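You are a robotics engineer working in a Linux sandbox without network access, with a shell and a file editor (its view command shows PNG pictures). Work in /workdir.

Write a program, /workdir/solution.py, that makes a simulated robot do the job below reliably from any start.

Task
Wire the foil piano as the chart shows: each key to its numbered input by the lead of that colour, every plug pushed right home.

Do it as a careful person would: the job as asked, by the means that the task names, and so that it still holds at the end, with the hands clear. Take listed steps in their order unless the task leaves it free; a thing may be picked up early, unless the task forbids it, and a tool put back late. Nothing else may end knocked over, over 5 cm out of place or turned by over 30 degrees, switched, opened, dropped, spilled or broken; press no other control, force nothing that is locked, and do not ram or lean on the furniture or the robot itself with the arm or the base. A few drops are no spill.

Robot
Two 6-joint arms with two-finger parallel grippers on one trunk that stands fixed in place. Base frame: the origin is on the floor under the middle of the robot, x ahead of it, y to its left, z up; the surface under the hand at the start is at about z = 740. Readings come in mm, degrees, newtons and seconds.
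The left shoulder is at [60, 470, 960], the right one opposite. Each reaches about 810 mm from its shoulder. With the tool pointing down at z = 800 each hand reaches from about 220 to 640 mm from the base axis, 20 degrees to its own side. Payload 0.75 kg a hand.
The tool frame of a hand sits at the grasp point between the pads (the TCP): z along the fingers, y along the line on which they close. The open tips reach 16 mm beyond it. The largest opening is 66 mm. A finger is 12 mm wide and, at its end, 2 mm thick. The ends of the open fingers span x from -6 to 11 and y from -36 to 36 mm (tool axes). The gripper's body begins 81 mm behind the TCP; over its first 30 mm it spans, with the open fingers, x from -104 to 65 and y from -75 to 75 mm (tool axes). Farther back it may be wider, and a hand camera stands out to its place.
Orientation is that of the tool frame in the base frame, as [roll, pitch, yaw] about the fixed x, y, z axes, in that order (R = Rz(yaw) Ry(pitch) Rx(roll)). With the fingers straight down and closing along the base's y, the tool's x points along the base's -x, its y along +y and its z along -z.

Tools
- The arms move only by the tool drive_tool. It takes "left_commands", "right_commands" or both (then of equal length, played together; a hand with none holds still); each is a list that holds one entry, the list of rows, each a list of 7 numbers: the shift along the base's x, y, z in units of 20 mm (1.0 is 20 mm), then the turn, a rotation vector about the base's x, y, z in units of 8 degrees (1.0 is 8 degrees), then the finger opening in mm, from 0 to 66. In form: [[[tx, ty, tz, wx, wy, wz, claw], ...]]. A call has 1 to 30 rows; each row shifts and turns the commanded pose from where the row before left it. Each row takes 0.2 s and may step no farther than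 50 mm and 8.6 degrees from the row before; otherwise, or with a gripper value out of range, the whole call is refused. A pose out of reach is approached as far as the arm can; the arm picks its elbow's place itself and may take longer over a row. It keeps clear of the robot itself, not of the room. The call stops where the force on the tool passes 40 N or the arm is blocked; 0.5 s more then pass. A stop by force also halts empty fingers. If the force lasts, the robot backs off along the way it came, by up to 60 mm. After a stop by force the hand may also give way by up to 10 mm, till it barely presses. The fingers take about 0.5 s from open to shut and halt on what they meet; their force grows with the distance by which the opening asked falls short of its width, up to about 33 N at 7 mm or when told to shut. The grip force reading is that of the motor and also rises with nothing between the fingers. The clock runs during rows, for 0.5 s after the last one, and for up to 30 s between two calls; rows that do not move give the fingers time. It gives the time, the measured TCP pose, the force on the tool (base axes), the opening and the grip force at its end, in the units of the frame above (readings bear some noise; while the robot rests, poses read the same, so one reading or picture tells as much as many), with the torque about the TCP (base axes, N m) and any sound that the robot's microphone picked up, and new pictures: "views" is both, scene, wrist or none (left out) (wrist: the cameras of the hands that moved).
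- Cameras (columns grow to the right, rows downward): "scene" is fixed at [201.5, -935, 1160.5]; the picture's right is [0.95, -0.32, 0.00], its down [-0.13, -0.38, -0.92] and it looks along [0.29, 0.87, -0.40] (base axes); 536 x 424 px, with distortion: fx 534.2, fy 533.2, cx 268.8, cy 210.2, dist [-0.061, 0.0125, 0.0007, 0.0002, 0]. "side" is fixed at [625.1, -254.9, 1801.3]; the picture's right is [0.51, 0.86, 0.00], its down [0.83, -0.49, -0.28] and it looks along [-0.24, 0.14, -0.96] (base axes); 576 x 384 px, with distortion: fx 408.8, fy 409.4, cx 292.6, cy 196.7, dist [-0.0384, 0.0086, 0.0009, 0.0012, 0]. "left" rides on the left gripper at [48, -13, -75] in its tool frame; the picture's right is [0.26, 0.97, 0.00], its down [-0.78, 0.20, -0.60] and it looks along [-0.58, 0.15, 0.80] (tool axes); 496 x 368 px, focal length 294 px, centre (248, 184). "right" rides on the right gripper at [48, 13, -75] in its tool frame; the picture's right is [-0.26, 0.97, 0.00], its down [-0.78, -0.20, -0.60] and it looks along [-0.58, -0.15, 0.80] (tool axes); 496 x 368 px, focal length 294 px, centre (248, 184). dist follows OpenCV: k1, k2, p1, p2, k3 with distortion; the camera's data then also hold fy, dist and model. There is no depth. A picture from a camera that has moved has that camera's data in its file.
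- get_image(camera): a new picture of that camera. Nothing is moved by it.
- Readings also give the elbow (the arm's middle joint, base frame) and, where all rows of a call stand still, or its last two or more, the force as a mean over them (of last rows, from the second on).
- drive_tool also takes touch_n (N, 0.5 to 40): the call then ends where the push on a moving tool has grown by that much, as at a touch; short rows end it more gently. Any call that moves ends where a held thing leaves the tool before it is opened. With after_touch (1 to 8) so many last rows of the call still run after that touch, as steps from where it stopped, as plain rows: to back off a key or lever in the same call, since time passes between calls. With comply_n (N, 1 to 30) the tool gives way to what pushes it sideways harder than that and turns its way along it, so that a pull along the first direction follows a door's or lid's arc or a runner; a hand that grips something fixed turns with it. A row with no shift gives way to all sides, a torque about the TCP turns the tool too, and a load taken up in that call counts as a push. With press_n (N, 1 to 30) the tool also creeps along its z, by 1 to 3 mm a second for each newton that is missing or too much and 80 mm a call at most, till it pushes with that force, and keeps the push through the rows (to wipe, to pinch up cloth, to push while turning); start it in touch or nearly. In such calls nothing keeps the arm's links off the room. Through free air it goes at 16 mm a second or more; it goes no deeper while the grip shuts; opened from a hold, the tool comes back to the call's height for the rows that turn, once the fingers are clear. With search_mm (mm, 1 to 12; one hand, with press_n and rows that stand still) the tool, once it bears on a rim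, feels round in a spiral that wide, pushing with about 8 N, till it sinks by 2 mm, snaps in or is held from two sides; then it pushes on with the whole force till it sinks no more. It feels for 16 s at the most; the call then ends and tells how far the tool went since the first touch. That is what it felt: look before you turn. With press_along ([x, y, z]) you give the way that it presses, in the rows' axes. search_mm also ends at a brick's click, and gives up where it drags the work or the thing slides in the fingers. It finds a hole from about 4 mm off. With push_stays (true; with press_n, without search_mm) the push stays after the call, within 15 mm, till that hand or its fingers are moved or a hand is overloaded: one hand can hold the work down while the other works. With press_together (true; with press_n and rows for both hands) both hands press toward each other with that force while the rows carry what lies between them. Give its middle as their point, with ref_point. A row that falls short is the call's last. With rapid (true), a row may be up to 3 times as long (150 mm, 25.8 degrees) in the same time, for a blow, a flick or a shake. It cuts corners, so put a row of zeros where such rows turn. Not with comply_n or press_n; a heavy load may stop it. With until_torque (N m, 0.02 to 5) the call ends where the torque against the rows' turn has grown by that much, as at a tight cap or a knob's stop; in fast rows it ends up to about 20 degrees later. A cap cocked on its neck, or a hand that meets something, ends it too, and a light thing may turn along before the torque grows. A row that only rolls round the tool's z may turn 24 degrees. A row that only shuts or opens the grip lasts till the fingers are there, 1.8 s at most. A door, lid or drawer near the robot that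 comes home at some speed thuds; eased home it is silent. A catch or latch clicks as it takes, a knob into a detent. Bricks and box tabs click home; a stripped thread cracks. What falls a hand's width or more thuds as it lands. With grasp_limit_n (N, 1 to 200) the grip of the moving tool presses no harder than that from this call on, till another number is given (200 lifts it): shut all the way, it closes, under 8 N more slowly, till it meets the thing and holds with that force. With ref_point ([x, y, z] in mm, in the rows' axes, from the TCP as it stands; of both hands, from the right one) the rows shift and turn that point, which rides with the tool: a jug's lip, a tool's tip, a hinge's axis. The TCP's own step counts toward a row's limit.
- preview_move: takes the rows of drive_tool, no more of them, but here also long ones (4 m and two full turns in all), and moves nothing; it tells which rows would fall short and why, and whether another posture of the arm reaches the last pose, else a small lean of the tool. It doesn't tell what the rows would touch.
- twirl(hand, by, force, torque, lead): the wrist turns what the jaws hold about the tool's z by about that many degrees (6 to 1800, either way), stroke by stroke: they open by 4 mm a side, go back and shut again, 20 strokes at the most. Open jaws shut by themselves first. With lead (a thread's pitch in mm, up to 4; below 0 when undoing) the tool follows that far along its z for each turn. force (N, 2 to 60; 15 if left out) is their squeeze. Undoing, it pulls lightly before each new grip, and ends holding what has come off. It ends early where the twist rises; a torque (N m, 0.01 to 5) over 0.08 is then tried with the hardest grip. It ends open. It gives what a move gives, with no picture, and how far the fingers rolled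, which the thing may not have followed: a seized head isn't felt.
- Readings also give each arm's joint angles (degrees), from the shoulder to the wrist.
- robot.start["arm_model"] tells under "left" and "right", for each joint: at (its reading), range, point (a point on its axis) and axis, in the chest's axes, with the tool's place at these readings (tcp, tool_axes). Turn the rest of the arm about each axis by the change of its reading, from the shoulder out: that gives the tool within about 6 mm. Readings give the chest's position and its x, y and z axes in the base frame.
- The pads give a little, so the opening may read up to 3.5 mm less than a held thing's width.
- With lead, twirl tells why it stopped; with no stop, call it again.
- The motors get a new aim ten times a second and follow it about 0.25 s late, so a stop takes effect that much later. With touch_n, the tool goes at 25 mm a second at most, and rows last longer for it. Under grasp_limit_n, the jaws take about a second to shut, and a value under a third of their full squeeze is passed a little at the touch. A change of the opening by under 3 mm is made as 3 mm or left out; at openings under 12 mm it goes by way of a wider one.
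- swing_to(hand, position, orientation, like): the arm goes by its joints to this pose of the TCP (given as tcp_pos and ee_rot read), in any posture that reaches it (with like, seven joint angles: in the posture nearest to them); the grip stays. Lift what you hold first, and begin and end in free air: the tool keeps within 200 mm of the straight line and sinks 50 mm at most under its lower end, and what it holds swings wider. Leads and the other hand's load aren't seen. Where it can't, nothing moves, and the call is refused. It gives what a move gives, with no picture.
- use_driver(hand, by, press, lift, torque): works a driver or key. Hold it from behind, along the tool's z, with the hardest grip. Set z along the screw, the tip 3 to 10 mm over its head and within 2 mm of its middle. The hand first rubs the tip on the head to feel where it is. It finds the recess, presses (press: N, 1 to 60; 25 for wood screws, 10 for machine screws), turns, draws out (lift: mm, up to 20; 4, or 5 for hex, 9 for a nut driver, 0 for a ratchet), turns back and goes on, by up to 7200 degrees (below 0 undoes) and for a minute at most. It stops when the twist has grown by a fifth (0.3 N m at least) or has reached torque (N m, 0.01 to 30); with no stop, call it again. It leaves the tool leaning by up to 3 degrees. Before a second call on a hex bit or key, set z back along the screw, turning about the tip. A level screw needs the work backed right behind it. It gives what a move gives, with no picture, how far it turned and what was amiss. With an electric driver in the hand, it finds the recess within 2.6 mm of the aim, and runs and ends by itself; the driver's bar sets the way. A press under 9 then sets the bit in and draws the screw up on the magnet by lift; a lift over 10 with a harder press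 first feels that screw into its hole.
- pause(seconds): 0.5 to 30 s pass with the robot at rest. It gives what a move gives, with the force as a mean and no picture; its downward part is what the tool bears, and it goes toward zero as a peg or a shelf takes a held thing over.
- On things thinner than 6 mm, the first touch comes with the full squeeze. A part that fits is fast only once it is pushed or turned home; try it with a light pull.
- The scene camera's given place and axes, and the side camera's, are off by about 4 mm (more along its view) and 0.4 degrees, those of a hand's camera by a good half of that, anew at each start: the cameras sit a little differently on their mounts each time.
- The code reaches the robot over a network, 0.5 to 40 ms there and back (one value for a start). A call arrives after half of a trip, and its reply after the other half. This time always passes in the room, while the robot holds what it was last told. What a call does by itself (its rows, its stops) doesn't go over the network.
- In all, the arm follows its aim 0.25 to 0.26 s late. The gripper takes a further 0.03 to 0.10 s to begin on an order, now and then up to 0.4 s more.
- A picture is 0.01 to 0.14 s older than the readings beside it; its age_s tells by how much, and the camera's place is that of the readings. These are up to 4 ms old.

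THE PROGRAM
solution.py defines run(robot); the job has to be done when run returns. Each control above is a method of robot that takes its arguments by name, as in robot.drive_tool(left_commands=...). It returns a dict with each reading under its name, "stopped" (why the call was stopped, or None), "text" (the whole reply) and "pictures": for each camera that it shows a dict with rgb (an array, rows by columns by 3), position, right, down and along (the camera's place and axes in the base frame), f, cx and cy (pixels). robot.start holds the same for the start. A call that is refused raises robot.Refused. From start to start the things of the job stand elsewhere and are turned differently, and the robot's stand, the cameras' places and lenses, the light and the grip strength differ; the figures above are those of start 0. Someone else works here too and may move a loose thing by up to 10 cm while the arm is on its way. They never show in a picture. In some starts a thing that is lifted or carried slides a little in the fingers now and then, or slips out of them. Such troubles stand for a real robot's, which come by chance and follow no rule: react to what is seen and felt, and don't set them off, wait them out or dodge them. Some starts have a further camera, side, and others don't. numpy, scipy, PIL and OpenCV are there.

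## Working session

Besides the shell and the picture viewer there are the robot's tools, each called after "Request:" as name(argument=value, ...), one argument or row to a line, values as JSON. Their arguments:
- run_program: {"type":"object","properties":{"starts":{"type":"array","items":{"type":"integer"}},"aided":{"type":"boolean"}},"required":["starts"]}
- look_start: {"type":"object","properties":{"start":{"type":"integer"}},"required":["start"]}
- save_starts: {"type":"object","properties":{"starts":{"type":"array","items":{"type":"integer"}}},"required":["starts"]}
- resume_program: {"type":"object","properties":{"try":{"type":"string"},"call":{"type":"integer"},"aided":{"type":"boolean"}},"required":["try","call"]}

Start 0 reads:
clock: 0.0
left_tcp_pos: [282.5, 62.6, 1053.9]
left_ee_rot: [178.9, -0.6, 179.9]
left_wrist_force: [-0.9, -0.5, -1.4]
left_moment: [-0.01, 0.01, 0.01]
left_opening: 65.9
left_grasp_force: 0.1
left_joint angles: [61.3, 22.9, 0.0, 59.5, 0.1, 99.0, 61.1]
left_elbow: [141.9, 319.8, 1213.1]
right_tcp_pos: [401.7, -247.7, 1008.4]
right_ee_rot: [-179.4, -1.0, -179.8]
right_wrist_force: [0.5, 0.8, -0.4]
right_moment: [-0.01, 0.01, 0.01]
right_opening: 65.9
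right_grasp_force: 0.0
right_joint angles: [33.0, 10.6, 0.0, 86.2, 0.0, 84.4, 32.8]
right_elbow: [155.1, -408.2, 1243.9]
chest position: [0.1, 0.1, 960.0]
chest axes: [[1.0, 0.0004, 0.0], [-0.0004, 1.0, 0.0], [0.0, 0.0, 1.0]]
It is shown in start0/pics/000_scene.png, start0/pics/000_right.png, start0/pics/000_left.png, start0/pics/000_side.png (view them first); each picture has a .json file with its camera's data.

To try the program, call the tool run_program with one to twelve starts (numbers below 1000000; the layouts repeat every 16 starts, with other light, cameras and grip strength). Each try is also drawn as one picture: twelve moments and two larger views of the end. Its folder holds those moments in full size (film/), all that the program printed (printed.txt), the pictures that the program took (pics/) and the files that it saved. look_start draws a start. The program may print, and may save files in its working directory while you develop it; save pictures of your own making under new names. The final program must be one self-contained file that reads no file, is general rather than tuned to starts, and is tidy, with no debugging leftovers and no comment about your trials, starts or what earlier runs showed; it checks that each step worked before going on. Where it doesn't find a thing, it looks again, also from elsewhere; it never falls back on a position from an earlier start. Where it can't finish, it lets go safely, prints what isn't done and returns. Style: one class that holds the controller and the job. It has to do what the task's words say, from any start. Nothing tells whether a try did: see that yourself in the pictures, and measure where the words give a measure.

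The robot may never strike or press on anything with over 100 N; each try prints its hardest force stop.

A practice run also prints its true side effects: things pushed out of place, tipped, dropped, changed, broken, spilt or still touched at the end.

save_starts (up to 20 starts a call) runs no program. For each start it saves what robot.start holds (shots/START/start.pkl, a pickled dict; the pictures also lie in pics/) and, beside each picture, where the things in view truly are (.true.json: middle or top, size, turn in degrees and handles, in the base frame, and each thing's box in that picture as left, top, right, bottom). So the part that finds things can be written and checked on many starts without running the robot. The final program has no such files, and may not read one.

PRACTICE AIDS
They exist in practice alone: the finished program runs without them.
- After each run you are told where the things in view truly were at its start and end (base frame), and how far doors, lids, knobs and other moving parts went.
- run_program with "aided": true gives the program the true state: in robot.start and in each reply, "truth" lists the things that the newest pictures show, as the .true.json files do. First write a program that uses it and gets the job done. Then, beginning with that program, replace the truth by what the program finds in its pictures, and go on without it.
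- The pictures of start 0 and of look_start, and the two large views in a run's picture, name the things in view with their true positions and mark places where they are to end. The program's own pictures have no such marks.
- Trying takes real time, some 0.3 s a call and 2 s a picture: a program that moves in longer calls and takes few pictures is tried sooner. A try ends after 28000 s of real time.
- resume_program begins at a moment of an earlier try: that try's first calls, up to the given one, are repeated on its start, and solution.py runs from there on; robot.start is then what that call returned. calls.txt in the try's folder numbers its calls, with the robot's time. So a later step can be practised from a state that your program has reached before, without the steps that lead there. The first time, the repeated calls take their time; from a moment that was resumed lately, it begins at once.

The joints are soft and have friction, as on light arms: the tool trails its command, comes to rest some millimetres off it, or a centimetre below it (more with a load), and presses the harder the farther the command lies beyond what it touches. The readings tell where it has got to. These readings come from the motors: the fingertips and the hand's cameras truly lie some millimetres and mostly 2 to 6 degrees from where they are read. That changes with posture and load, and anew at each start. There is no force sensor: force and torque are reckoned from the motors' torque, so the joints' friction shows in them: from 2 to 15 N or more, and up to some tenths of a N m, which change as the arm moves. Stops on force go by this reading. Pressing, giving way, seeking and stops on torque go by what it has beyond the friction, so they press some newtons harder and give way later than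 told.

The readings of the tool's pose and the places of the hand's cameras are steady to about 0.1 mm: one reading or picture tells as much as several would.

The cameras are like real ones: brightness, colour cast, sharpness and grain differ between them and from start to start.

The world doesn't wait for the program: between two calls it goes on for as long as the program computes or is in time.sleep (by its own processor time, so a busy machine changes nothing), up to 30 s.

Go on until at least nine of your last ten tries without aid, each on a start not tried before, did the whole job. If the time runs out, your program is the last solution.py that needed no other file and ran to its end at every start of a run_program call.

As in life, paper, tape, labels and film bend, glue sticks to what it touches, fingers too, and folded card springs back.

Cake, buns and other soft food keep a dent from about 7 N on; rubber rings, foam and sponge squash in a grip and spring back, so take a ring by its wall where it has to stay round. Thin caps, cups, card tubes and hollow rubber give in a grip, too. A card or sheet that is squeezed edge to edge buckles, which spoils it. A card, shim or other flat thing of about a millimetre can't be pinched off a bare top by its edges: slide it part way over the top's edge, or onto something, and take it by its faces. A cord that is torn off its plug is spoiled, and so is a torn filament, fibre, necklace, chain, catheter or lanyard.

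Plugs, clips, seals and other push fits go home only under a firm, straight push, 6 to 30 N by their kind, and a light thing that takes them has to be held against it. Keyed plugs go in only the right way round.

```bash
cd /workdir; ls -laR . | head -50; cat start0/pics/*.json; nproc; free -g; python3 -c "import cv2, scipy, numpy; print(cv2.__version__, scipy.__version__, numpy.__version__)"
```

```text
.:
total 16
drwxr-xr-x  4 agent agent 4096 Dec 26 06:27 .
drwxr-xr-x 22 root  root  4096 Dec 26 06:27 ..
drwxr-xr-x  2 agent agent 4096 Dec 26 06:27 pics
drwxr-xr-x  3 agent agent 4096 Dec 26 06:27 start0

./pics:
total 8
drwxr-xr-x 2 agent agent 4096 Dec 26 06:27 .
drwxr-xr-x 4 agent agent 4096 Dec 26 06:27 ..

./start0:
total 12
drwxr-xr-x 3 agent agent 4096 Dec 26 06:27 .
drwxr-xr-x 4 agent agent 4096 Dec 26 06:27 ..
drwxr-xr-x 2 agent agent 4096 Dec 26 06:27 pics

./start0/pics:
total 1192
drwxr-xr-x 2 agent agent   4096 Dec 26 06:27 .
drwxr-xr-x 3 agent agent   4096 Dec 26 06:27 ..
-rw-r--r-- 1 agent agent    193 Jan  1  1970 000_left.json
-rw-r--r-- 1 agent agent 233387 Jan  1  1970 000_left.png
-rw-r--r-- 1 agent agent    197 Jan  1  1970 000_right.json
-rw-r--r-- 1 agent agent 248791 Jan  1  1970 000_right.png
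-rw-r--r-- 1 agent agent    273 Jan  1  1970 000_scene.json
-rw-r--r-- 1 agent agent 346302 Jan  1  1970 000_scene.png
-rw-r--r-- 1 agent agent    272 Jan  1  1970 000_side.json
-rw-r--r-- 1 agent agent 361406 Jan  1  1970 000_side.png
{"position": [235.2, 48.1, 1128.8], "right": [-0.2535, 0.9672, 0.02], "down": [0.7827, 0.1928, 0.5919], "along": [0.5685, 0.1657, -0.8058], "f": 294.5, "cx": 248.0, "cy": 184.0, "age_s": 0.079}{"position": [356.0, -235.0, 1084.3], "right": [0.2516, 0.9677, -0.0161], "down": [0.7869, -0.1949, 0.5855], "along": [0.5635, -0.16, -0.8105], "f": 294.5, "cx": 248.0, "cy": 184.0, "age_s": 0.088}{"position": [201.5, -935.0, 1160.5], "right": [0.9491, -0.3151, 0.0], "down": [-0.1254, -0.3777, -0.9174], "along": [0.2891, 0.8707, -0.398], "f": 534.2, "cx": 268.8, "cy": 210.2, "fy": 533.2, "dist": [-0.061, 0.0125, 0.0007, 0.0002, 0], "model": "radial", "age_s": 0.099}{"position": [625.1, -254.9, 1801.3], "right": [0.5105, 0.8599, 0.0], "down": [0.826, -0.4904, -0.2781], "along": [-0.2391, 0.142, -0.9606], "f": 408.8, "cx": 292.6, "cy": 196.7, "fy": 409.4, "dist": [-0.0384, 0.0086, 0.0009, 0.0012, 0], "model": "radial", "age_s": 0.076}2
               total        used        free      shared  buff/cache   available
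Mem:               3           0           3           0           0           3
Swap:              0           0           0
4.12.0 1.16.1 2.3.5
```

View /workdir/start0/pics/000_scene.png

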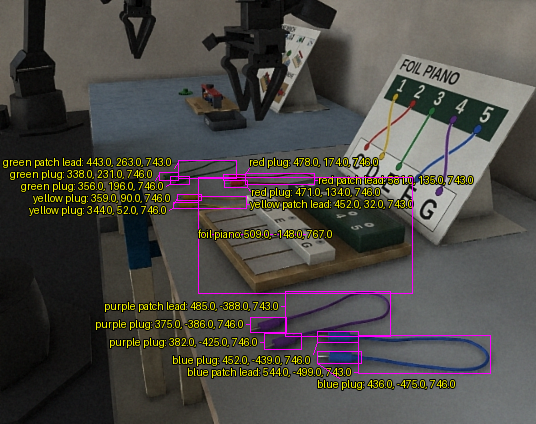

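View /workdir/start0/pics/000_right.png

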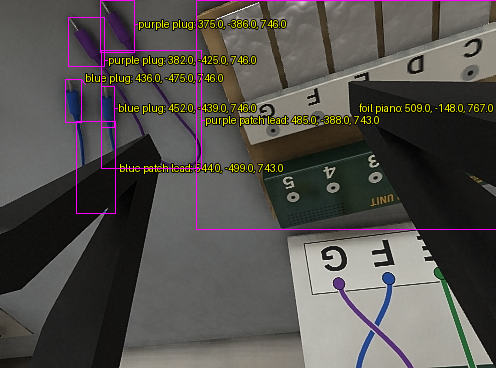

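View /workdir/start0/pics/000_left.png

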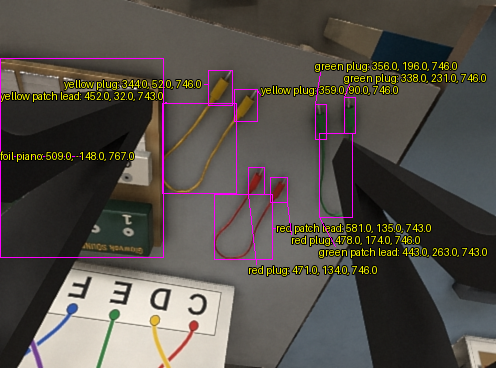

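View /workdir/start0/pics/000_side.png

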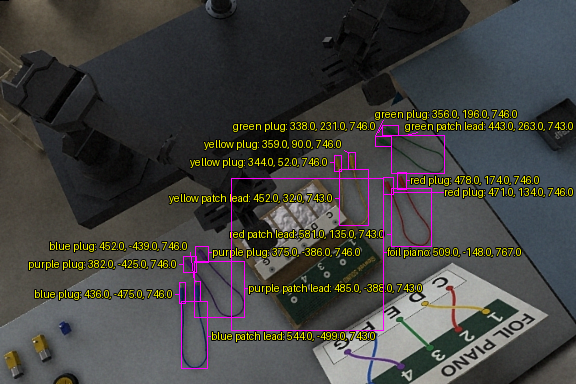

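Request:
save_starts(
  starts=[0,1,2,3,4,5,6,7,8,9,10,11,12,13,14,15],
)

```text
shots/0: start.pkl, pics/000_scene.true.json, pics/000_right.true.json, pics/000_left.true.json, pics/000_side.true.json
shots/1: start.pkl, pics/000_scene.true.json, pics/000_right.true.json, pics/000_left.true.json, pics/000_side.true.json
shots/2: start.pkl, pics/000_scene.true.json, pics/000_right.true.json, pics/000_left.true.json, pics/000_side.true.json
shots/3: start.pkl, pics/000_scene.true.json, pics/000_right.true.json, pics/000_left.true.json, pics/000_side.true.json
shots/4: start.pkl, pics/000_scene.true.json, pics/000_right.true.json, pics/000_left.true.json, pics/000_side.true.json
shots/5: start.pkl, pics/000_scene.true.json, pics/000_right.true.json, pics/000_left.true.json, pics/000_side.true.json
shots/6: start.pkl, pics/000_scene.true.json, pics/000_right.true.json, pics/000_left.true.json, pics/000_side.true.json
shots/7: start.pkl, pics/000_scene.true.json, pics/000_right.true.json, pics/000_left.true.json, pics/000_side.true.json
shots/8: start.pkl, pics/000_scene.true.json, pics/000_right.true.json, pics/000_left.true.json, pics/000_side.true.json
shots/9: start.pkl, pics/000_scene.true.json, pics/000_right.true.json, pics/000_left.true.json, pics/000_side.true.json
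shots/10: start.pkl, pics/000_scene.true.json, pics/000_right.true.json, pics/000_left.true.json, pics/000_side.true.json
shots/11: start.pkl, pics/000_scene.true.json, pics/000_right.true.json, pics/000_left.true.json, pics/000_side.true.json
shots/12: start.pkl, pics/000_scene.true.json, pics/000_right.true.json, pics/000_left.true.json, pics/000_side.true.json
shots/13: start.pkl, pics/000_scene.true.json, pics/000_right.true.json, pics/000_left.true.json, pics/000_side.true.json
shots/14: start.pkl, pics/000_scene.true.json, pics/000_right.true.json, pics/000_left.true.json, pics/000_side.true.json
shots/15: start.pkl, pics/000_scene.true.json, pics/000_right.true.json, pics/000_left.true.json, pics/000_side.true.json
```

```bash
cd /workdir; ls -la shots/0 shots/0/pics; cat shots/0/pics/000_scene.true.json; echo; python3 -c "
import pickle
d=pickle.load(open('shots/0/start.pkl','rb'))
for k,v in d.items():
    if k=='pictures':
        for c,p in v.items(): print(c,{a:(b if a!='rgb' else b.shape) for a,b in p.items()})
    else: print(k,':',v)
"
```

```text
shots/0:
total 2404
drwxr-xr-x  3 agent agent    4096 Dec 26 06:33 .
drwxr-xr-x 18 agent agent    4096 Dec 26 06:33 ..
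drwxr-xr-x  2 agent agent    4096 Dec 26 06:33 pics
-rw-r--r--  1 agent agent 2445721 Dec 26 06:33 start.pkl

shots/0/pics:
total 1208
drwxr-xr-x 2 agent agent   4096 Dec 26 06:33 .
drwxr-xr-x 3 agent agent   4096 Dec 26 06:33 ..
-rw-r--r-- 1 agent agent    193 Jan  1  1970 000_left.json
-rw-r--r-- 1 agent agent 230689 Jan  1  1970 000_left.png
-rw-r--r-- 1 agent agent   2781 Jan  1  1970 000_left.true.json
-rw-r--r-- 1 agent agent    197 Jan  1  1970 000_right.json
-rw-r--r-- 1 agent agent 249695 Jan  1  1970 000_right.png
-rw-r--r-- 1 agent agent   2686 Jan  1  1970 000_right.true.json
-rw-r--r-- 1 agent agent    273 Jan  1  1970 000_scene.json
-rw-r--r-- 1 agent agent 344700 Jan  1  1970 000_scene.png
-rw-r--r-- 1 agent agent   2961 Jan  1  1970 000_scene.true.json
-rw-r--r-- 1 agent agent    272 Jan  1  1970 000_side.json
-rw-r--r-- 1 agent agent 360918 Jan  1  1970 000_side.png
-rw-r--r-- 1 agent agent   2961 Jan  1  1970 000_side.true.json
{"time_s": 0.0, "things": [{"name": "red patch lead", "centre": [581.0, 135.0, 743.0], "corners": [[494.0, 130.0, 746.0], [639.0, 105.0, 742.0], [644.0, 149.0, 742.0], [501.0, 170.0, 746.0]], "top_z": 746.0, "box": [245, 173, 314, 184]}, {"name": "red plug", "centre": [478.0, 174.0, 746.0], "size": [12.0, 12.0, 51.0], "yaw": 80.0, "tilt": 90, "foot_top_z": [740.0, 752.0], "box": [223, 174, 245, 180]}, {"name": "red plug", "centre": [471.0, 134.0, 746.0], "size": [12.0, 12.0, 51.0], "yaw": 80.0, "tilt": 90, "foot_top_z": [740.0, 752.0], "box": [224, 180, 247, 187]}, {"name": "yellow patch lead", "centre": [452.0, 32.0, 743.0], "corners": [[366.0, 44.0, 746.0], [499.0, -10.0, 742.0], [520.0, 30.0, 742.0], [381.0, 81.0, 746.0]], "top_z": 746.0, "box": [198, 196, 246, 208]}, {"name": "yellow plug", "centre": [359.0, 90.0, 746.0], "size":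 [12.0, 12.0, 51.0], "yaw": 69.0, "tilt": 90, "foot_top_z": [740.0, 752.0], "box": [177, 194, 201, 200]}, {"name": "yellow plug", "centre": [344.0, 52.0, 746.0], "size": [12.0, 12.0, 51.0], "yaw": 69.0, "tilt": 90, "foot_top_z": [740.0, 753.0], "box": [173, 202, 198, 208]}, {"name": "green patch lead", "centre": [443.0, 263.0, 743.0], "corners": [[359.0, 242.0, 746.0], [377.0, 207.0, 746.0], [509.0, 277.0, 742.0], [481.0, 315.0, 742.0]], "top_z": 746.0, "box": [178, 160, 236, 178]}, {"name": "green plug", "centre": [338.0, 231.0, 746.0], "size": [12.0, 12.0, 51.0], "yaw": 117.0, "tilt": 90, "foot_top_z": [740.0, 752.0], "box": [159, 172, 178, 180]}, {"name": "green plug", "centre": [356.0, 196.0, 746.0], "size": [12.0, 12.0, 51.0], "yaw": 117.0, "tilt": 90, "foot_top_z": [740.0, 752.0], "box": [170, 176, 189, 184]}, {"name": "blue patch lead", "centre": [544.0, -499.0, 743.0], "corners": [[458.0, -484.0, 746.0], [598.0, -541.0, 742.0], [613.0, -507.0, 742.0], [473.0, -448.0, 746.0]], "top_z": 746.0, "box": [358, 335, 490, 373]}, {"name": "blue plug", "centre": [452.0, -439.0, 746.0], "size": [12.0, 12.0, 51.0], "yaw": 67.0, "tilt": 90, "foot_top_z": [740.0, 753.0], "box": [317, 331, 358, 342]}, {"name": "blue plug", "centre": [436.0, -475.0, 746.0], "size": [12.0, 12.0, 51.0], "yaw": 67.0, "tilt": 90, "foot_top_z": [740.0, 752.0], "box": [317, 351, 361, 363]}, {"name": "purple patch lead", "centre": [485.0, -388.0, 743.0], "corners": [[398.0, -382.0, 746.0], [405.0, -421.0, 746.0], [547.0, -400.0, 742.0], [545.0, -355.0, 742.0]], "top_z": 746.0, "box": [285, 291, 390, 336]}, {"name": "purple plug", "centre": [375.0, -386.0, 746.0], "size": [12.0, 12.0, 51.0], "yaw": 99.0, "tilt": 90, "foot_top_z": [740.0, 752.0], "box": [250, 317, 286, 332]}, {"name": "purple plug", "centre":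 [382.0, -425.0, 746.0], "size": [12.0, 12.0, 51.0], "yaw": 99.0, "tilt": 90, "foot_top_z": [740.0, 752.0], "box": [264, 333, 301, 349]}, {"name": "foil piano", "centre": [509.0, -148.0, 767.0], "size": [280.0, 280.0, 52.0], "yaw": -84.0, "tilt": 0, "foot_top_z": [740.0, 793.0], "box": [198, 177, 412, 293]}]}
stopped : None
text : clock: 0.0
left_tcp_pos: [282.5, 62.6, 1053.9]
left_ee_rot: [178.9, -0.6, 179.9]
left_wrist_force: [-0.9, -0.5, -1.4]
left_moment: [-0.01, 0.01, 0.01]
left_opening: 65.9
left_grasp_force: 0.1
left_joint angles: [61.3, 22.9, 0.0, 59.5, 0.1, 99.0, 61.1]
left_elbow: [141.9, 319.8, 1213.1]
right_tcp_pos: [401.7, -247.7, 1008.4]
right_ee_rot: [-179.4, -1.0, -179.8]
right_wrist_force: [0.5, 0.8, -0.4]
right_moment: [-0.01, 0.01, 0.01]
right_opening: 65.9
right_grasp_force: 0.0
right_joint angles: [33.0, 10.6, 0.0, 86.2, 0.0, 84.4, 32.8]
right_elbow: [155.1, -408.2, 1243.9]
chest position: [0.1, 0.1, 960.0]
chest axes: [[1.0, 0.0004, 0.0], [-0.0004, 1.0, 0.0], [0.0, 0.0, 1.0]]
clock : 0.0
left_tcp_pos : [282.5, 62.6, 1053.9]
left_ee_rot : [178.9, -0.6, 179.9]
left_wrist_force : [-0.9, -0.5, -1.4]
left_moment : [-0.01, 0.01, 0.01]
left_opening : 65.9
left_grasp_force : 0.1
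left_joint angles : [61.3, 22.9, 0.0, 59.5, 0.1, 99.0, 61.1]
left_elbow : [141.9, 319.8, 1213.1]
right_tcp_pos : [401.7, -247.7, 1008.4]
right_ee_rot : [-179.4, -1.0, -179.8]
right_wrist_force : [0.5, 0.8, -0.4]
right_moment : [-0.01, 0.01, 0.01]
right_opening : 65.9
right_grasp_force : 0.0
right_joint angles : [33.0, 10.6, 0.0, 86.2, 0.0, 84.4, 32.8]
right_elbow : [155.1, -408.2, 1243.9]
chest position : [0.1, 0.1, 960.0]
chest axes : [[1.0, 0.0004, 0.0], [-0.0004, 1.0, 0.0], [0.0, 0.0, 1.0]]
scene {'position': array([ 201.5, -935. , 1160.5]), 'right': array([ 0.9491, -0.3151,  0.    ]), 'down': array([-0.1254, -0.3777, -0.9174]), 'along': array([ 0.2891,  0.8707, -0.398 ]), 'f': 534.2, 'cx': 268.8, 'cy': 210.2, 'fy': 533.2, 'dist': array([-0.061 ,  0.0125,  0.0007,  0.0002,  0.    ]), 'model': 'radial', 'age_s': 0.099, 'rgb': (424, 536, 3)}
right {'position': array([ 356. , -235. , 1084.3]), 'right': array([ 0.2516,  0.9677, -0.0161]), 'down': array([ 0.7869, -0.1949,  0.5855]), 'along': array([ 0.5635, -0.16  , -0.8105]), 'f': 294.5, 'cx': 248.0, 'cy': 184.0, 'age_s': 0.088, 'rgb': (368, 496, 3)}
left {'position': array([ 235.2,   48.1, 1128.8]), 'right': array([-0.2535,  0.9672,  0.02  ]), 'down': array([0.7827, 0.1928, 0.5919]), 'along': array([ 0.5685,  0.1657, -0.8058]), 'f': 294.5, 'cx': 248.0, 'cy': 184.0, 'age_s': 0.079, 'rgb': (368, 496, 3)}
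side {'position': array([ 625.1, -254.9, 1801.3]), 'right': array([0.5105, 0.8599, 0.    ]), 'down': array([ 0.826 , -0.4904, -0.2781]), 'along': array([-0.2391,  0.142 , -0.9606]), 'f': 408.8, 'cx': 292.6, 'cy': 196.7, 'fy': 409.4, 'dist': array([-0.0384,  0.0086,  0.0009,  0.0012,  0.    ]), 'model': 'radial', 'age_s': 0.076, 'rgb': (384, 576, 3)}
arm_model : {'left': {'at': [61.34, 22.85, 0.0, 59.45, 0.06, 98.98, 61.13], 'range': [[-175.0, 175.0], [-104.0, 70.0], [0.0, 0.0], [2.0, 178.0], [-175.0, 175.0], [-105.0, 126.0], [-175.0, 175.0]], 'point': [[60.0, 470.0, -48.1], [60.0, 470.0, 0.0], [60.0, 470.0, 0.0], [142.2, 319.6, 253.3], [237.2, 145.7, 280.1], [284.8, 58.7, 293.5], [283.5, 60.8, 188.8]], 'axis': [[0.0, 0.0, -1.0], [0.8775, 0.4796, 0.0], [0.0, 0.0, 0.0], [0.8775, 0.4796, 0.0], [-0.4753, 0.8696, -0.1339], [0.8776, 0.4795, -0.0011], [0.0117, -0.0192, 0.9997]], 'slides': [False, False, False, False, False, False, False], 'tcp': [282.5, 62.6, 93.8], 'tool_axes': [[-0.9999, 0.003, 0.011], [0.0032, 0.9998, 0.0192], [-0.0109, 0.0192, -0.9998]]}, 'right': {'at': [33.03, 10.59, 0.0, 86.25, 0.05, 84.37, 32.77], 'range': [[-175.0, 175.0], [-104.0, 70.0], [0.0, 0.0], [2.0, 178.0], [-175.0, 175.0], [-105.0, 126.0], [-175.0, 175.0]], 'point': [[60.0, -470.0, -48.0], [60.0, -470.0, 0.0], [60.0, -470.0, 0.0], [155.3, -408.0, 283.9], [321.8, -299.8, 260.1], [405.0, -245.7, 248.2], [403.1, -246.8, 143.5]], 'axis': [[0.0, 0.0, 1.0], [-0.5451, 0.8384, 0.0], [0.0, 0.0, 0.0], [-0.5451, 0.8384, 0.0], [0.8324, 0.5412, -0.119], [-0.545, 0.8385, 0.0008], [-0.0181, -0.0108, -0.9998]], 'slides': [False, False, False, False, False, False, False], 'tcp': [401.5, -247.8, 48.5], 'tool_axes': [[-0.9998, -0.0036, 0.0173], [-0.0038, 0.9999, -0.0107], [-0.0173, -0.0108, -0.9998]]}}
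```

```bash
cd /workdir; mkdir -p v; cat > mont.py <<'E'
import cv2, numpy as np, sys, glob
def mont(files,out,cols=4,s=1.0):
    ims=[cv2.imread(f) if isinstance(f,str) else f for f in files]
    ims=[cv2.resize(i,None,fx=s,fy=s,interpolation=cv2.INTER_CUBIC) for i in ims]
    h=max(i.shape[0] for i in ims); w=max(i.shape[1] for i in ims)
    rows=(len(ims)+cols-1)//cols
    M=np.zeros((rows*h,cols*w,3),np.uint8)
    for k,i in enumerate(ims):
        M[(k//cols)*h:(k//cols)*h+i.shape[0],(k%cols)*w:(k%cols)*w+i.shape[1]]=i
    cv2.imwrite(out,M)
if __name__=='__main__':
    mont(sys.argv[4:],sys.argv[1],int(sys.argv[2]),float(sys.argv[3]))
E
python3 mont.py v/scene_a.png 3 1 shots/{0..8}/pics/000_scene.png
python3 mont.py v/scene_b.png 3 1 shots/{9..15}/pics/000_scene.png
python3 - <<'E'
import json,glob,pickle
for s in range(16):
    th={}
    for f in glob.glob(f'shots/{s}/pics/*.true.json'):
        for t in json.load(open(f))['things']:
            th[(t['name'],tuple(t['centre']))]=t
    d=pickle.load(open(f'shots/{s}/start.pkl','rb'))
    print(s,list(d['pictures']),d['left_tcp_pos'],d['right_tcp_pos'],d['pictures']['scene']['position'], d['chest position'])
    for k,t in th.items():
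        if 'plug' in k[0] or 'piano' in k[0]: print('   ',k[0][:3],[int(a) for a in k[1]],int(t['yaw']),end=';')
    print()
E
```

```text
0 ['scene', 'right', 'left', 'side'] [282.5, 62.6, 1053.9] [401.7, -247.7, 1008.4] [ 201.5 -935.  1160.5] [0.1, 0.1, 960.0]
    red [478, 174, 746] 80;    red [471, 134, 746] 80;    yel [359, 90, 746] 69;    yel [344, 52, 746] 69;    gre [338, 231, 746] 117;    gre [356, 196, 746] 117;    blu [452, -439, 746] 67;    blu [436, -475, 746] 67;    pur [375, -386, 746] 99;    pur [382, -425, 746] 99;    foi [509, -148, 767] -84;
1 ['scene', 'right', 'left', 'side'] [356.1, 218.7, 1048.9] [339.1, -94.1, 995.7] [ 244.4 -795.2 1099.6] [-0.0, -0.0, 960.2]
    red [462, 306, 749] 95;    red [461, 263, 746] 100;    yel [301, 256, 746] 117;    yel [319, 220, 746] 117;    gre [454, 415, 746] 89;    gre [440, 379, 746] 98;    blu [450, -270, 746] 84;    blu [446, -309, 746] 84;    pur [426, -185, 746] 77;    pur [417, -224, 746] 77;    foi [403, -1, 766] -94;
2 ['scene', 'right', 'left', 'side'] [348.7, 55.2, 1001.5] [379.9, -320.7, 1006.3] [  48.9  689.9 1125.9] [0.0, 0.1, 960.1]
    red [350, 194, 746] 113;    red [362, 155, 746] 112;    yel [406, 32, 746] 89;    yel [405, -8, 746] 89;    gre [423, 287, 746] 97;    gre [430, 240, 747] 101;    blu [346, -466, 746] 74;    blu [334, -505, 746] 72;    pur [301, -372, 746] 59;    pur [289, -412, 746] 56;    foi [438, -179, 766] -87;
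3 ['scene', 'right', 'left', 'side'] [322.3, 146.6, 1061.0] [327.6, -130.8, 1043.5] [-273.  -499.2 1170.7] [0.1, -0.1, 960.2]
    red [326, 276, 746] 89;    red [325, 236, 746] 89;    yel [341, 192, 746] 65;    yel [324, 156, 746] 65;    gre [415, 360, 746] 107;    gre [427, 322, 746] 107;    blu [323, -332, 746] 115;    blu [336, -370, 746] 111;    pur [331, -242, 746] 104;    pur [360, -272, 746] 99;    foi [423, -64, 767] -85;
4 ['scene', 'right', 'left', 'side'] [349.1, 50.5, 985.2] [363.8, -205.4, 1024.4] [  50.  -901.8 1073.6] [0.1, 0.1, 960.0]
    red [339, 179, 746] 91;    red [340, 139, 746] 91;    yel [388, 79, 746] 78;    yel [379, 39, 746] 78;    gre [334, 267, 746] 128;    gre [358, 236, 746] 128;    blu [402, -437, 746] 76;    blu [393, -476, 746] 76;    pur [332, -338, 746] 84;    pur [327, -378, 746] 84;    foi [487, -137, 767] -87;
5 ['scene', 'right', 'left', 'side'] [411.9, 292.5, 1060.0] [277.1, -82.4, 1061.8] [  93.   844.7 1057.1] [-0.0, 0.1, 959.9]
    red [432, 334, 746] 65;    red [415, 298, 746] 65;    yel [294, 230, 746] 67;    yel [279, 193, 746] 66;    gre [322, 385, 746] 115;    gre [338, 349, 746] 115;    blu [443, -306, 746] 56;    blu [421, -339, 746] 56;    pur [323, -245, 746] 85;    pur [320, -284, 746] 85;    foi [436, 10, 767] -86;
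6 ['scene', 'right', 'left', 'side'] [347.3, 233.8, 1044.7] [350.8, -22.6, 993.2] [ 290.4 -787.3 1150.9] [0.2, 0.1, 960.1]
    red [450, 366, 746] 118;    red [469, 331, 746] 118;    yel [290, 260, 746] 110;    yel [303, 222, 746] 110;    gre [322, 448, 746] 70;    gre [308, 411, 746] 70;    blu [427, -274, 746] 80;    blu [421, -313, 746] 80;    pur [378, -179, 746] 93;    pur [380, -219, 746] 93;    foi [405, 43, 766] -92;
7 ['scene', 'right', 'left', 'side'] [385.7, 158.8, 962.2] [319.1, -152.2, 1050.4] [ 106.6 -892.  1133.2] [0.0, 0.1, 960.0]
    red [412, 266, 746] 88;    red [411, 226, 746] 88;    yel [331, 162, 746] 100;    yel [338, 123, 746] 100;    gre [359, 381, 746] 108;    gre [371, 343, 746] 108;    blu [440, -405, 746] 54;    blu [416, -437, 746] 54;    pur [339, -278, 746] 99;    pur [346, -318, 746] 99;    foi [421, -53, 766] -86;
8 ['scene', 'right', 'left', 'side'] [332.5, 120.1, 1042.6] [371.8, -188.1, 990.3] [ 107.9 -866.2 1102.5] [0.3, 0.2, 959.9]
    red [373, 208, 746] 79;    red [366, 169, 746] 79;    yel [300, 117, 746] 90;    yel [300, 77, 746] 90;    gre [347, 289, 746] 122;    gre [368, 255, 746] 122;    blu [437, -387, 746] 129;    blu [462, -418, 746] 129;    pur [325, -306, 746] 101;    pur [333, -345, 746] 101;    foi [444, -116, 766] -83;
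9 ['scene', 'right', 'left', 'side'] [368.5, 197.3, 1019.5] [328.1, -129.5, 1049.3] [  93.3 -734.  1129.8] [-0.0, -0.2, 959.9]
    red [512, 318, 746] 59;    red [491, 284, 746] 59;    yel [373, 245, 746] 101;    yel [381, 206, 746] 101;    gre [412, 411, 746] 116;    gre [429, 375, 746] 116;    blu [424, -283, 746] 123;    blu [445, -316, 746] 123;    pur [330, -207, 746] 84;    pur [326, -247, 746] 84;    foi [452, 4, 766] -85;
10 ['scene', 'right', 'left', 'side'] [280.1, 72.9, 1073.1] [432.5, -282.4, 1027.5] [ 303.5  489.2 1676.7] [-0.1, -0.1, 960.1]
    red [403, 213, 746] 108;    red [415, 175, 746] 108;    yel [278, 128, 746] 79;    yel [270, 89, 746] 79;    gre [309, 351, 746] 114;    gre [325, 314, 746] 114;    blu [451, -444, 746] 114;    blu [467, -480, 746] 114;    pur [367, -313, 746] 80;    pur [360, -352, 746] 80;    foi [457, -115, 766] -80;
11 ['scene', 'right', 'left', 'side'] [323.3, 142.1, 1000.4] [322.0, -146.2, 1059.1] [ 196.  -903.4 1124.3] [-0.1, 0.2, 959.9]
    red [413, 267, 746] 61;    red [393, 232, 746] 60;    yel [343, 163, 746] 79;    yel [336, 124, 746] 79;    gre [313, 335, 746] 57;    gre [291, 301, 746] 57;    blu [277, -392, 746] 88;    blu [276, -432, 746] 88;    pur [292, -262, 746] 117;    pur [310, -297, 746] 117;    foi [396, -80, 767] -93;
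12 ['scene', 'right', 'left', 'side'] [331.6, 122.9, 1034.8] [326.9, -134.0, 1029.6] [ 423.3  721.5 1524.1] [0.0, -0.2, 960.1]
    red [444, 282, 746] 103;    red [459, 244, 746] 95;    yel [331, 189, 746] 58;    yel [310, 155, 746] 58;    gre [442, 377, 746] 70;    gre [430, 338, 746] 78;    blu [462, -321, 746] 103;    blu [466, -363, 746] 100;    pur [359, -287, 746] 90;    pur [360, -327, 746] 90;    foi [464, -52, 767] -94;
13 ['scene', 'right', 'left', 'side'] [376.5, 181.0, 1010.0] [373.2, -185.6, 1008.1] [ 174.5 -805.3 1188.4] [0.1, 0.1, 960.0]
    red [501, 242, 746] 64;    red [484, 206, 746] 64;    yel [364, 201, 746] 105;    yel [375, 162, 746] 105;    gre [407, 359, 746] 114;    gre [423, 322, 746] 114;    blu [359, -343, 746] 68;    blu [344, -380, 746] 68;    pur [482, -283, 746] 75;    pur [471, -322, 746] 75;    foi [482, -79, 766] -91;
14 ['scene', 'right', 'left', 'side'] [386.7, 262.3, 1008.7] [333.1, -115.6, 1000.2] [ 259.9 -894.3 1072.1] [-0.1, -0.1, 960.2]
    red [427, 284, 746] 83;    red [422, 244, 746] 83;    yel [294, 244, 746] 85;    yel [290, 204, 746] 85;    gre [313, 401, 746] 60;    gre [293, 366, 746] 60;    blu [469, -319, 746] 83;    blu [464, -359, 746] 83;    pur [301, -184, 746] 93;    pur [303, -224, 746] 93;    foi [408, -18, 766] -89;
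15 ['scene', 'right', 'left', 'side'] [354.2, 221.4, 991.7] [341.9, -85.9, 1008.5] [ 147.3 -782.3 1200. ] [-0.1, 0.1, 960.0]
    red [404, 328, 746] 81;    red [398, 289, 746] 81;    yel [301, 255, 746] 112;    yel [316, 218, 746] 112;    gre [335, 438, 746] 119;    gre [354, 404, 746] 119;    blu [383, -288, 746] 118;    blu [402, -323, 746] 118;    pur [430, -169, 746] 90;    pur [435, -211, 746] 89;    foi [435, 3, 766] -86;
```

View /workdir/v/scene_a.png

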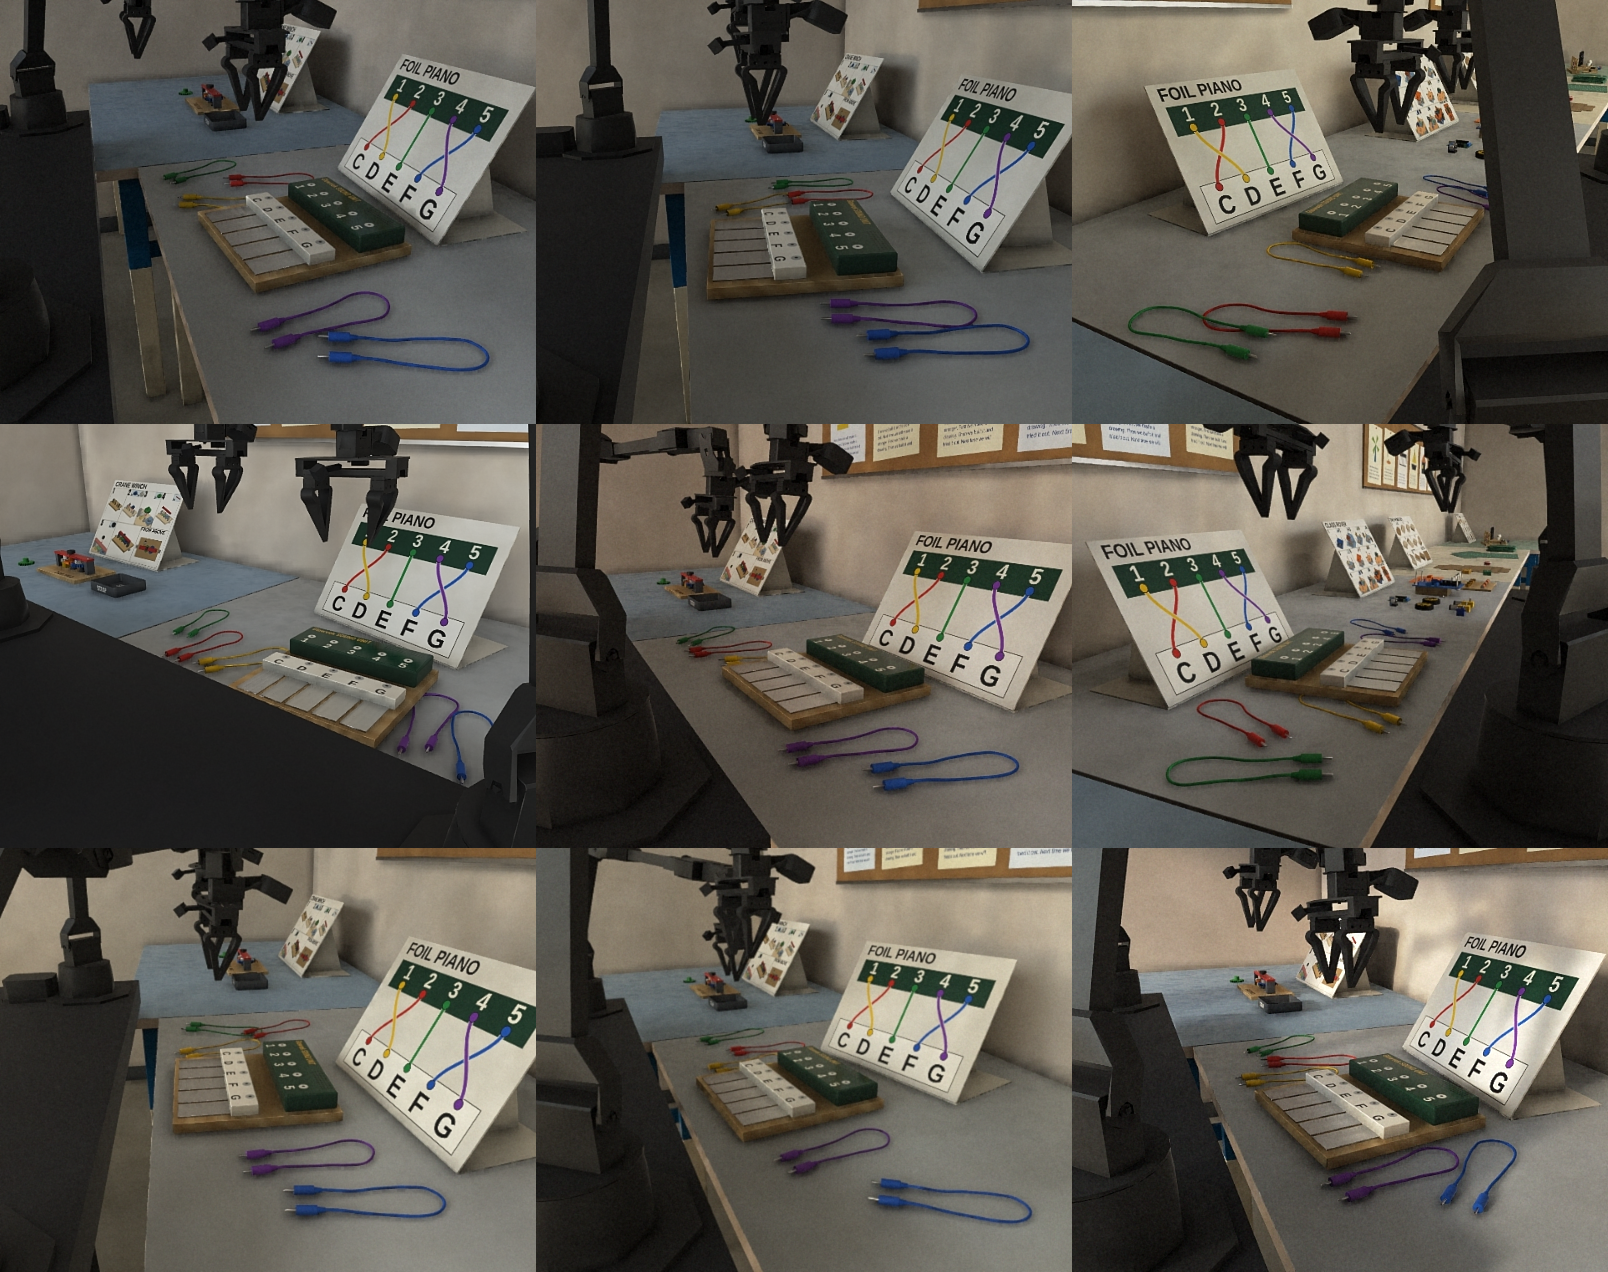

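View /workdir/v/scene_b.png

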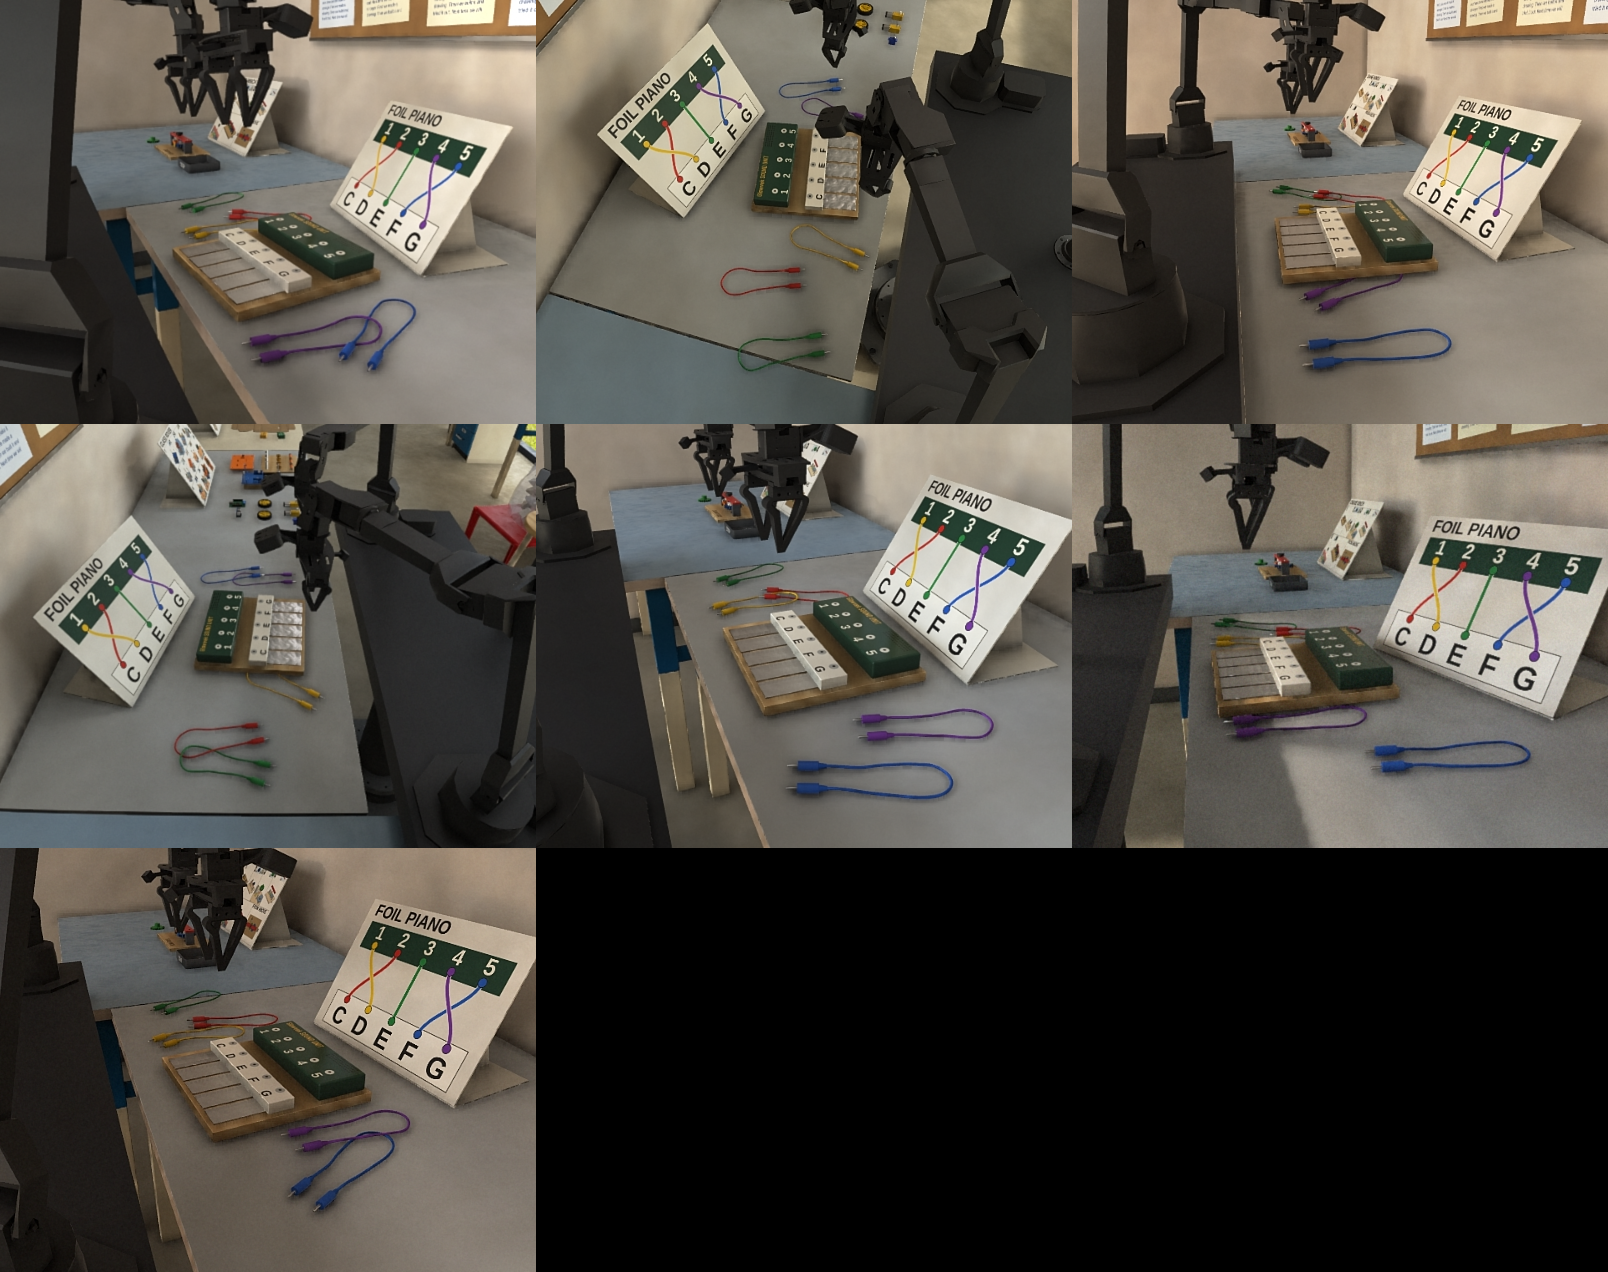

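```bash
cd /workdir; python3 mont.py v/side_a.png 3 1 shots/{0..8}/pics/000_side.png; python3 mont.py v/wr_a.png 3 1 shots/{1..3}/pics/000_left.png shots/{1..3}/pics/000_right.png shots/{4..6}/pics/000_right.png; cat shots/0/pics/000_right.true.json | head -c 600
```

```text
{"time_s": 0.0, "things": [{"name": "red patch lead", "centre": [581.0, 135.0, 743.0], "corners": [[494.0, 130.0, 746.0], [639.0, 105.0, 742.0], [644.0, 149.0, 742.0], [501.0, 170.0, 746.0]], "top_z": 746.0}, {"name": "red plug", "centre": [478.0, 174.0, 746.0], "size": [12.0, 12.0, 51.0], "yaw": 80.0, "tilt": 90, "foot_top_z": [740.0, 752.0]}, {"name": "red plug", "centre": [471.0, 134.0, 746.0], "size": [12.0, 12.0, 51.0], "yaw": 80.0, "tilt": 90, "foot_top_z": [740.0, 752.0]}, {"name": "yellow patch lead", "centre": [452.0, 32.0, 743.0], "corners": [[366.0, 44.0, 746.0], [499.0, -10.0, 742.
```

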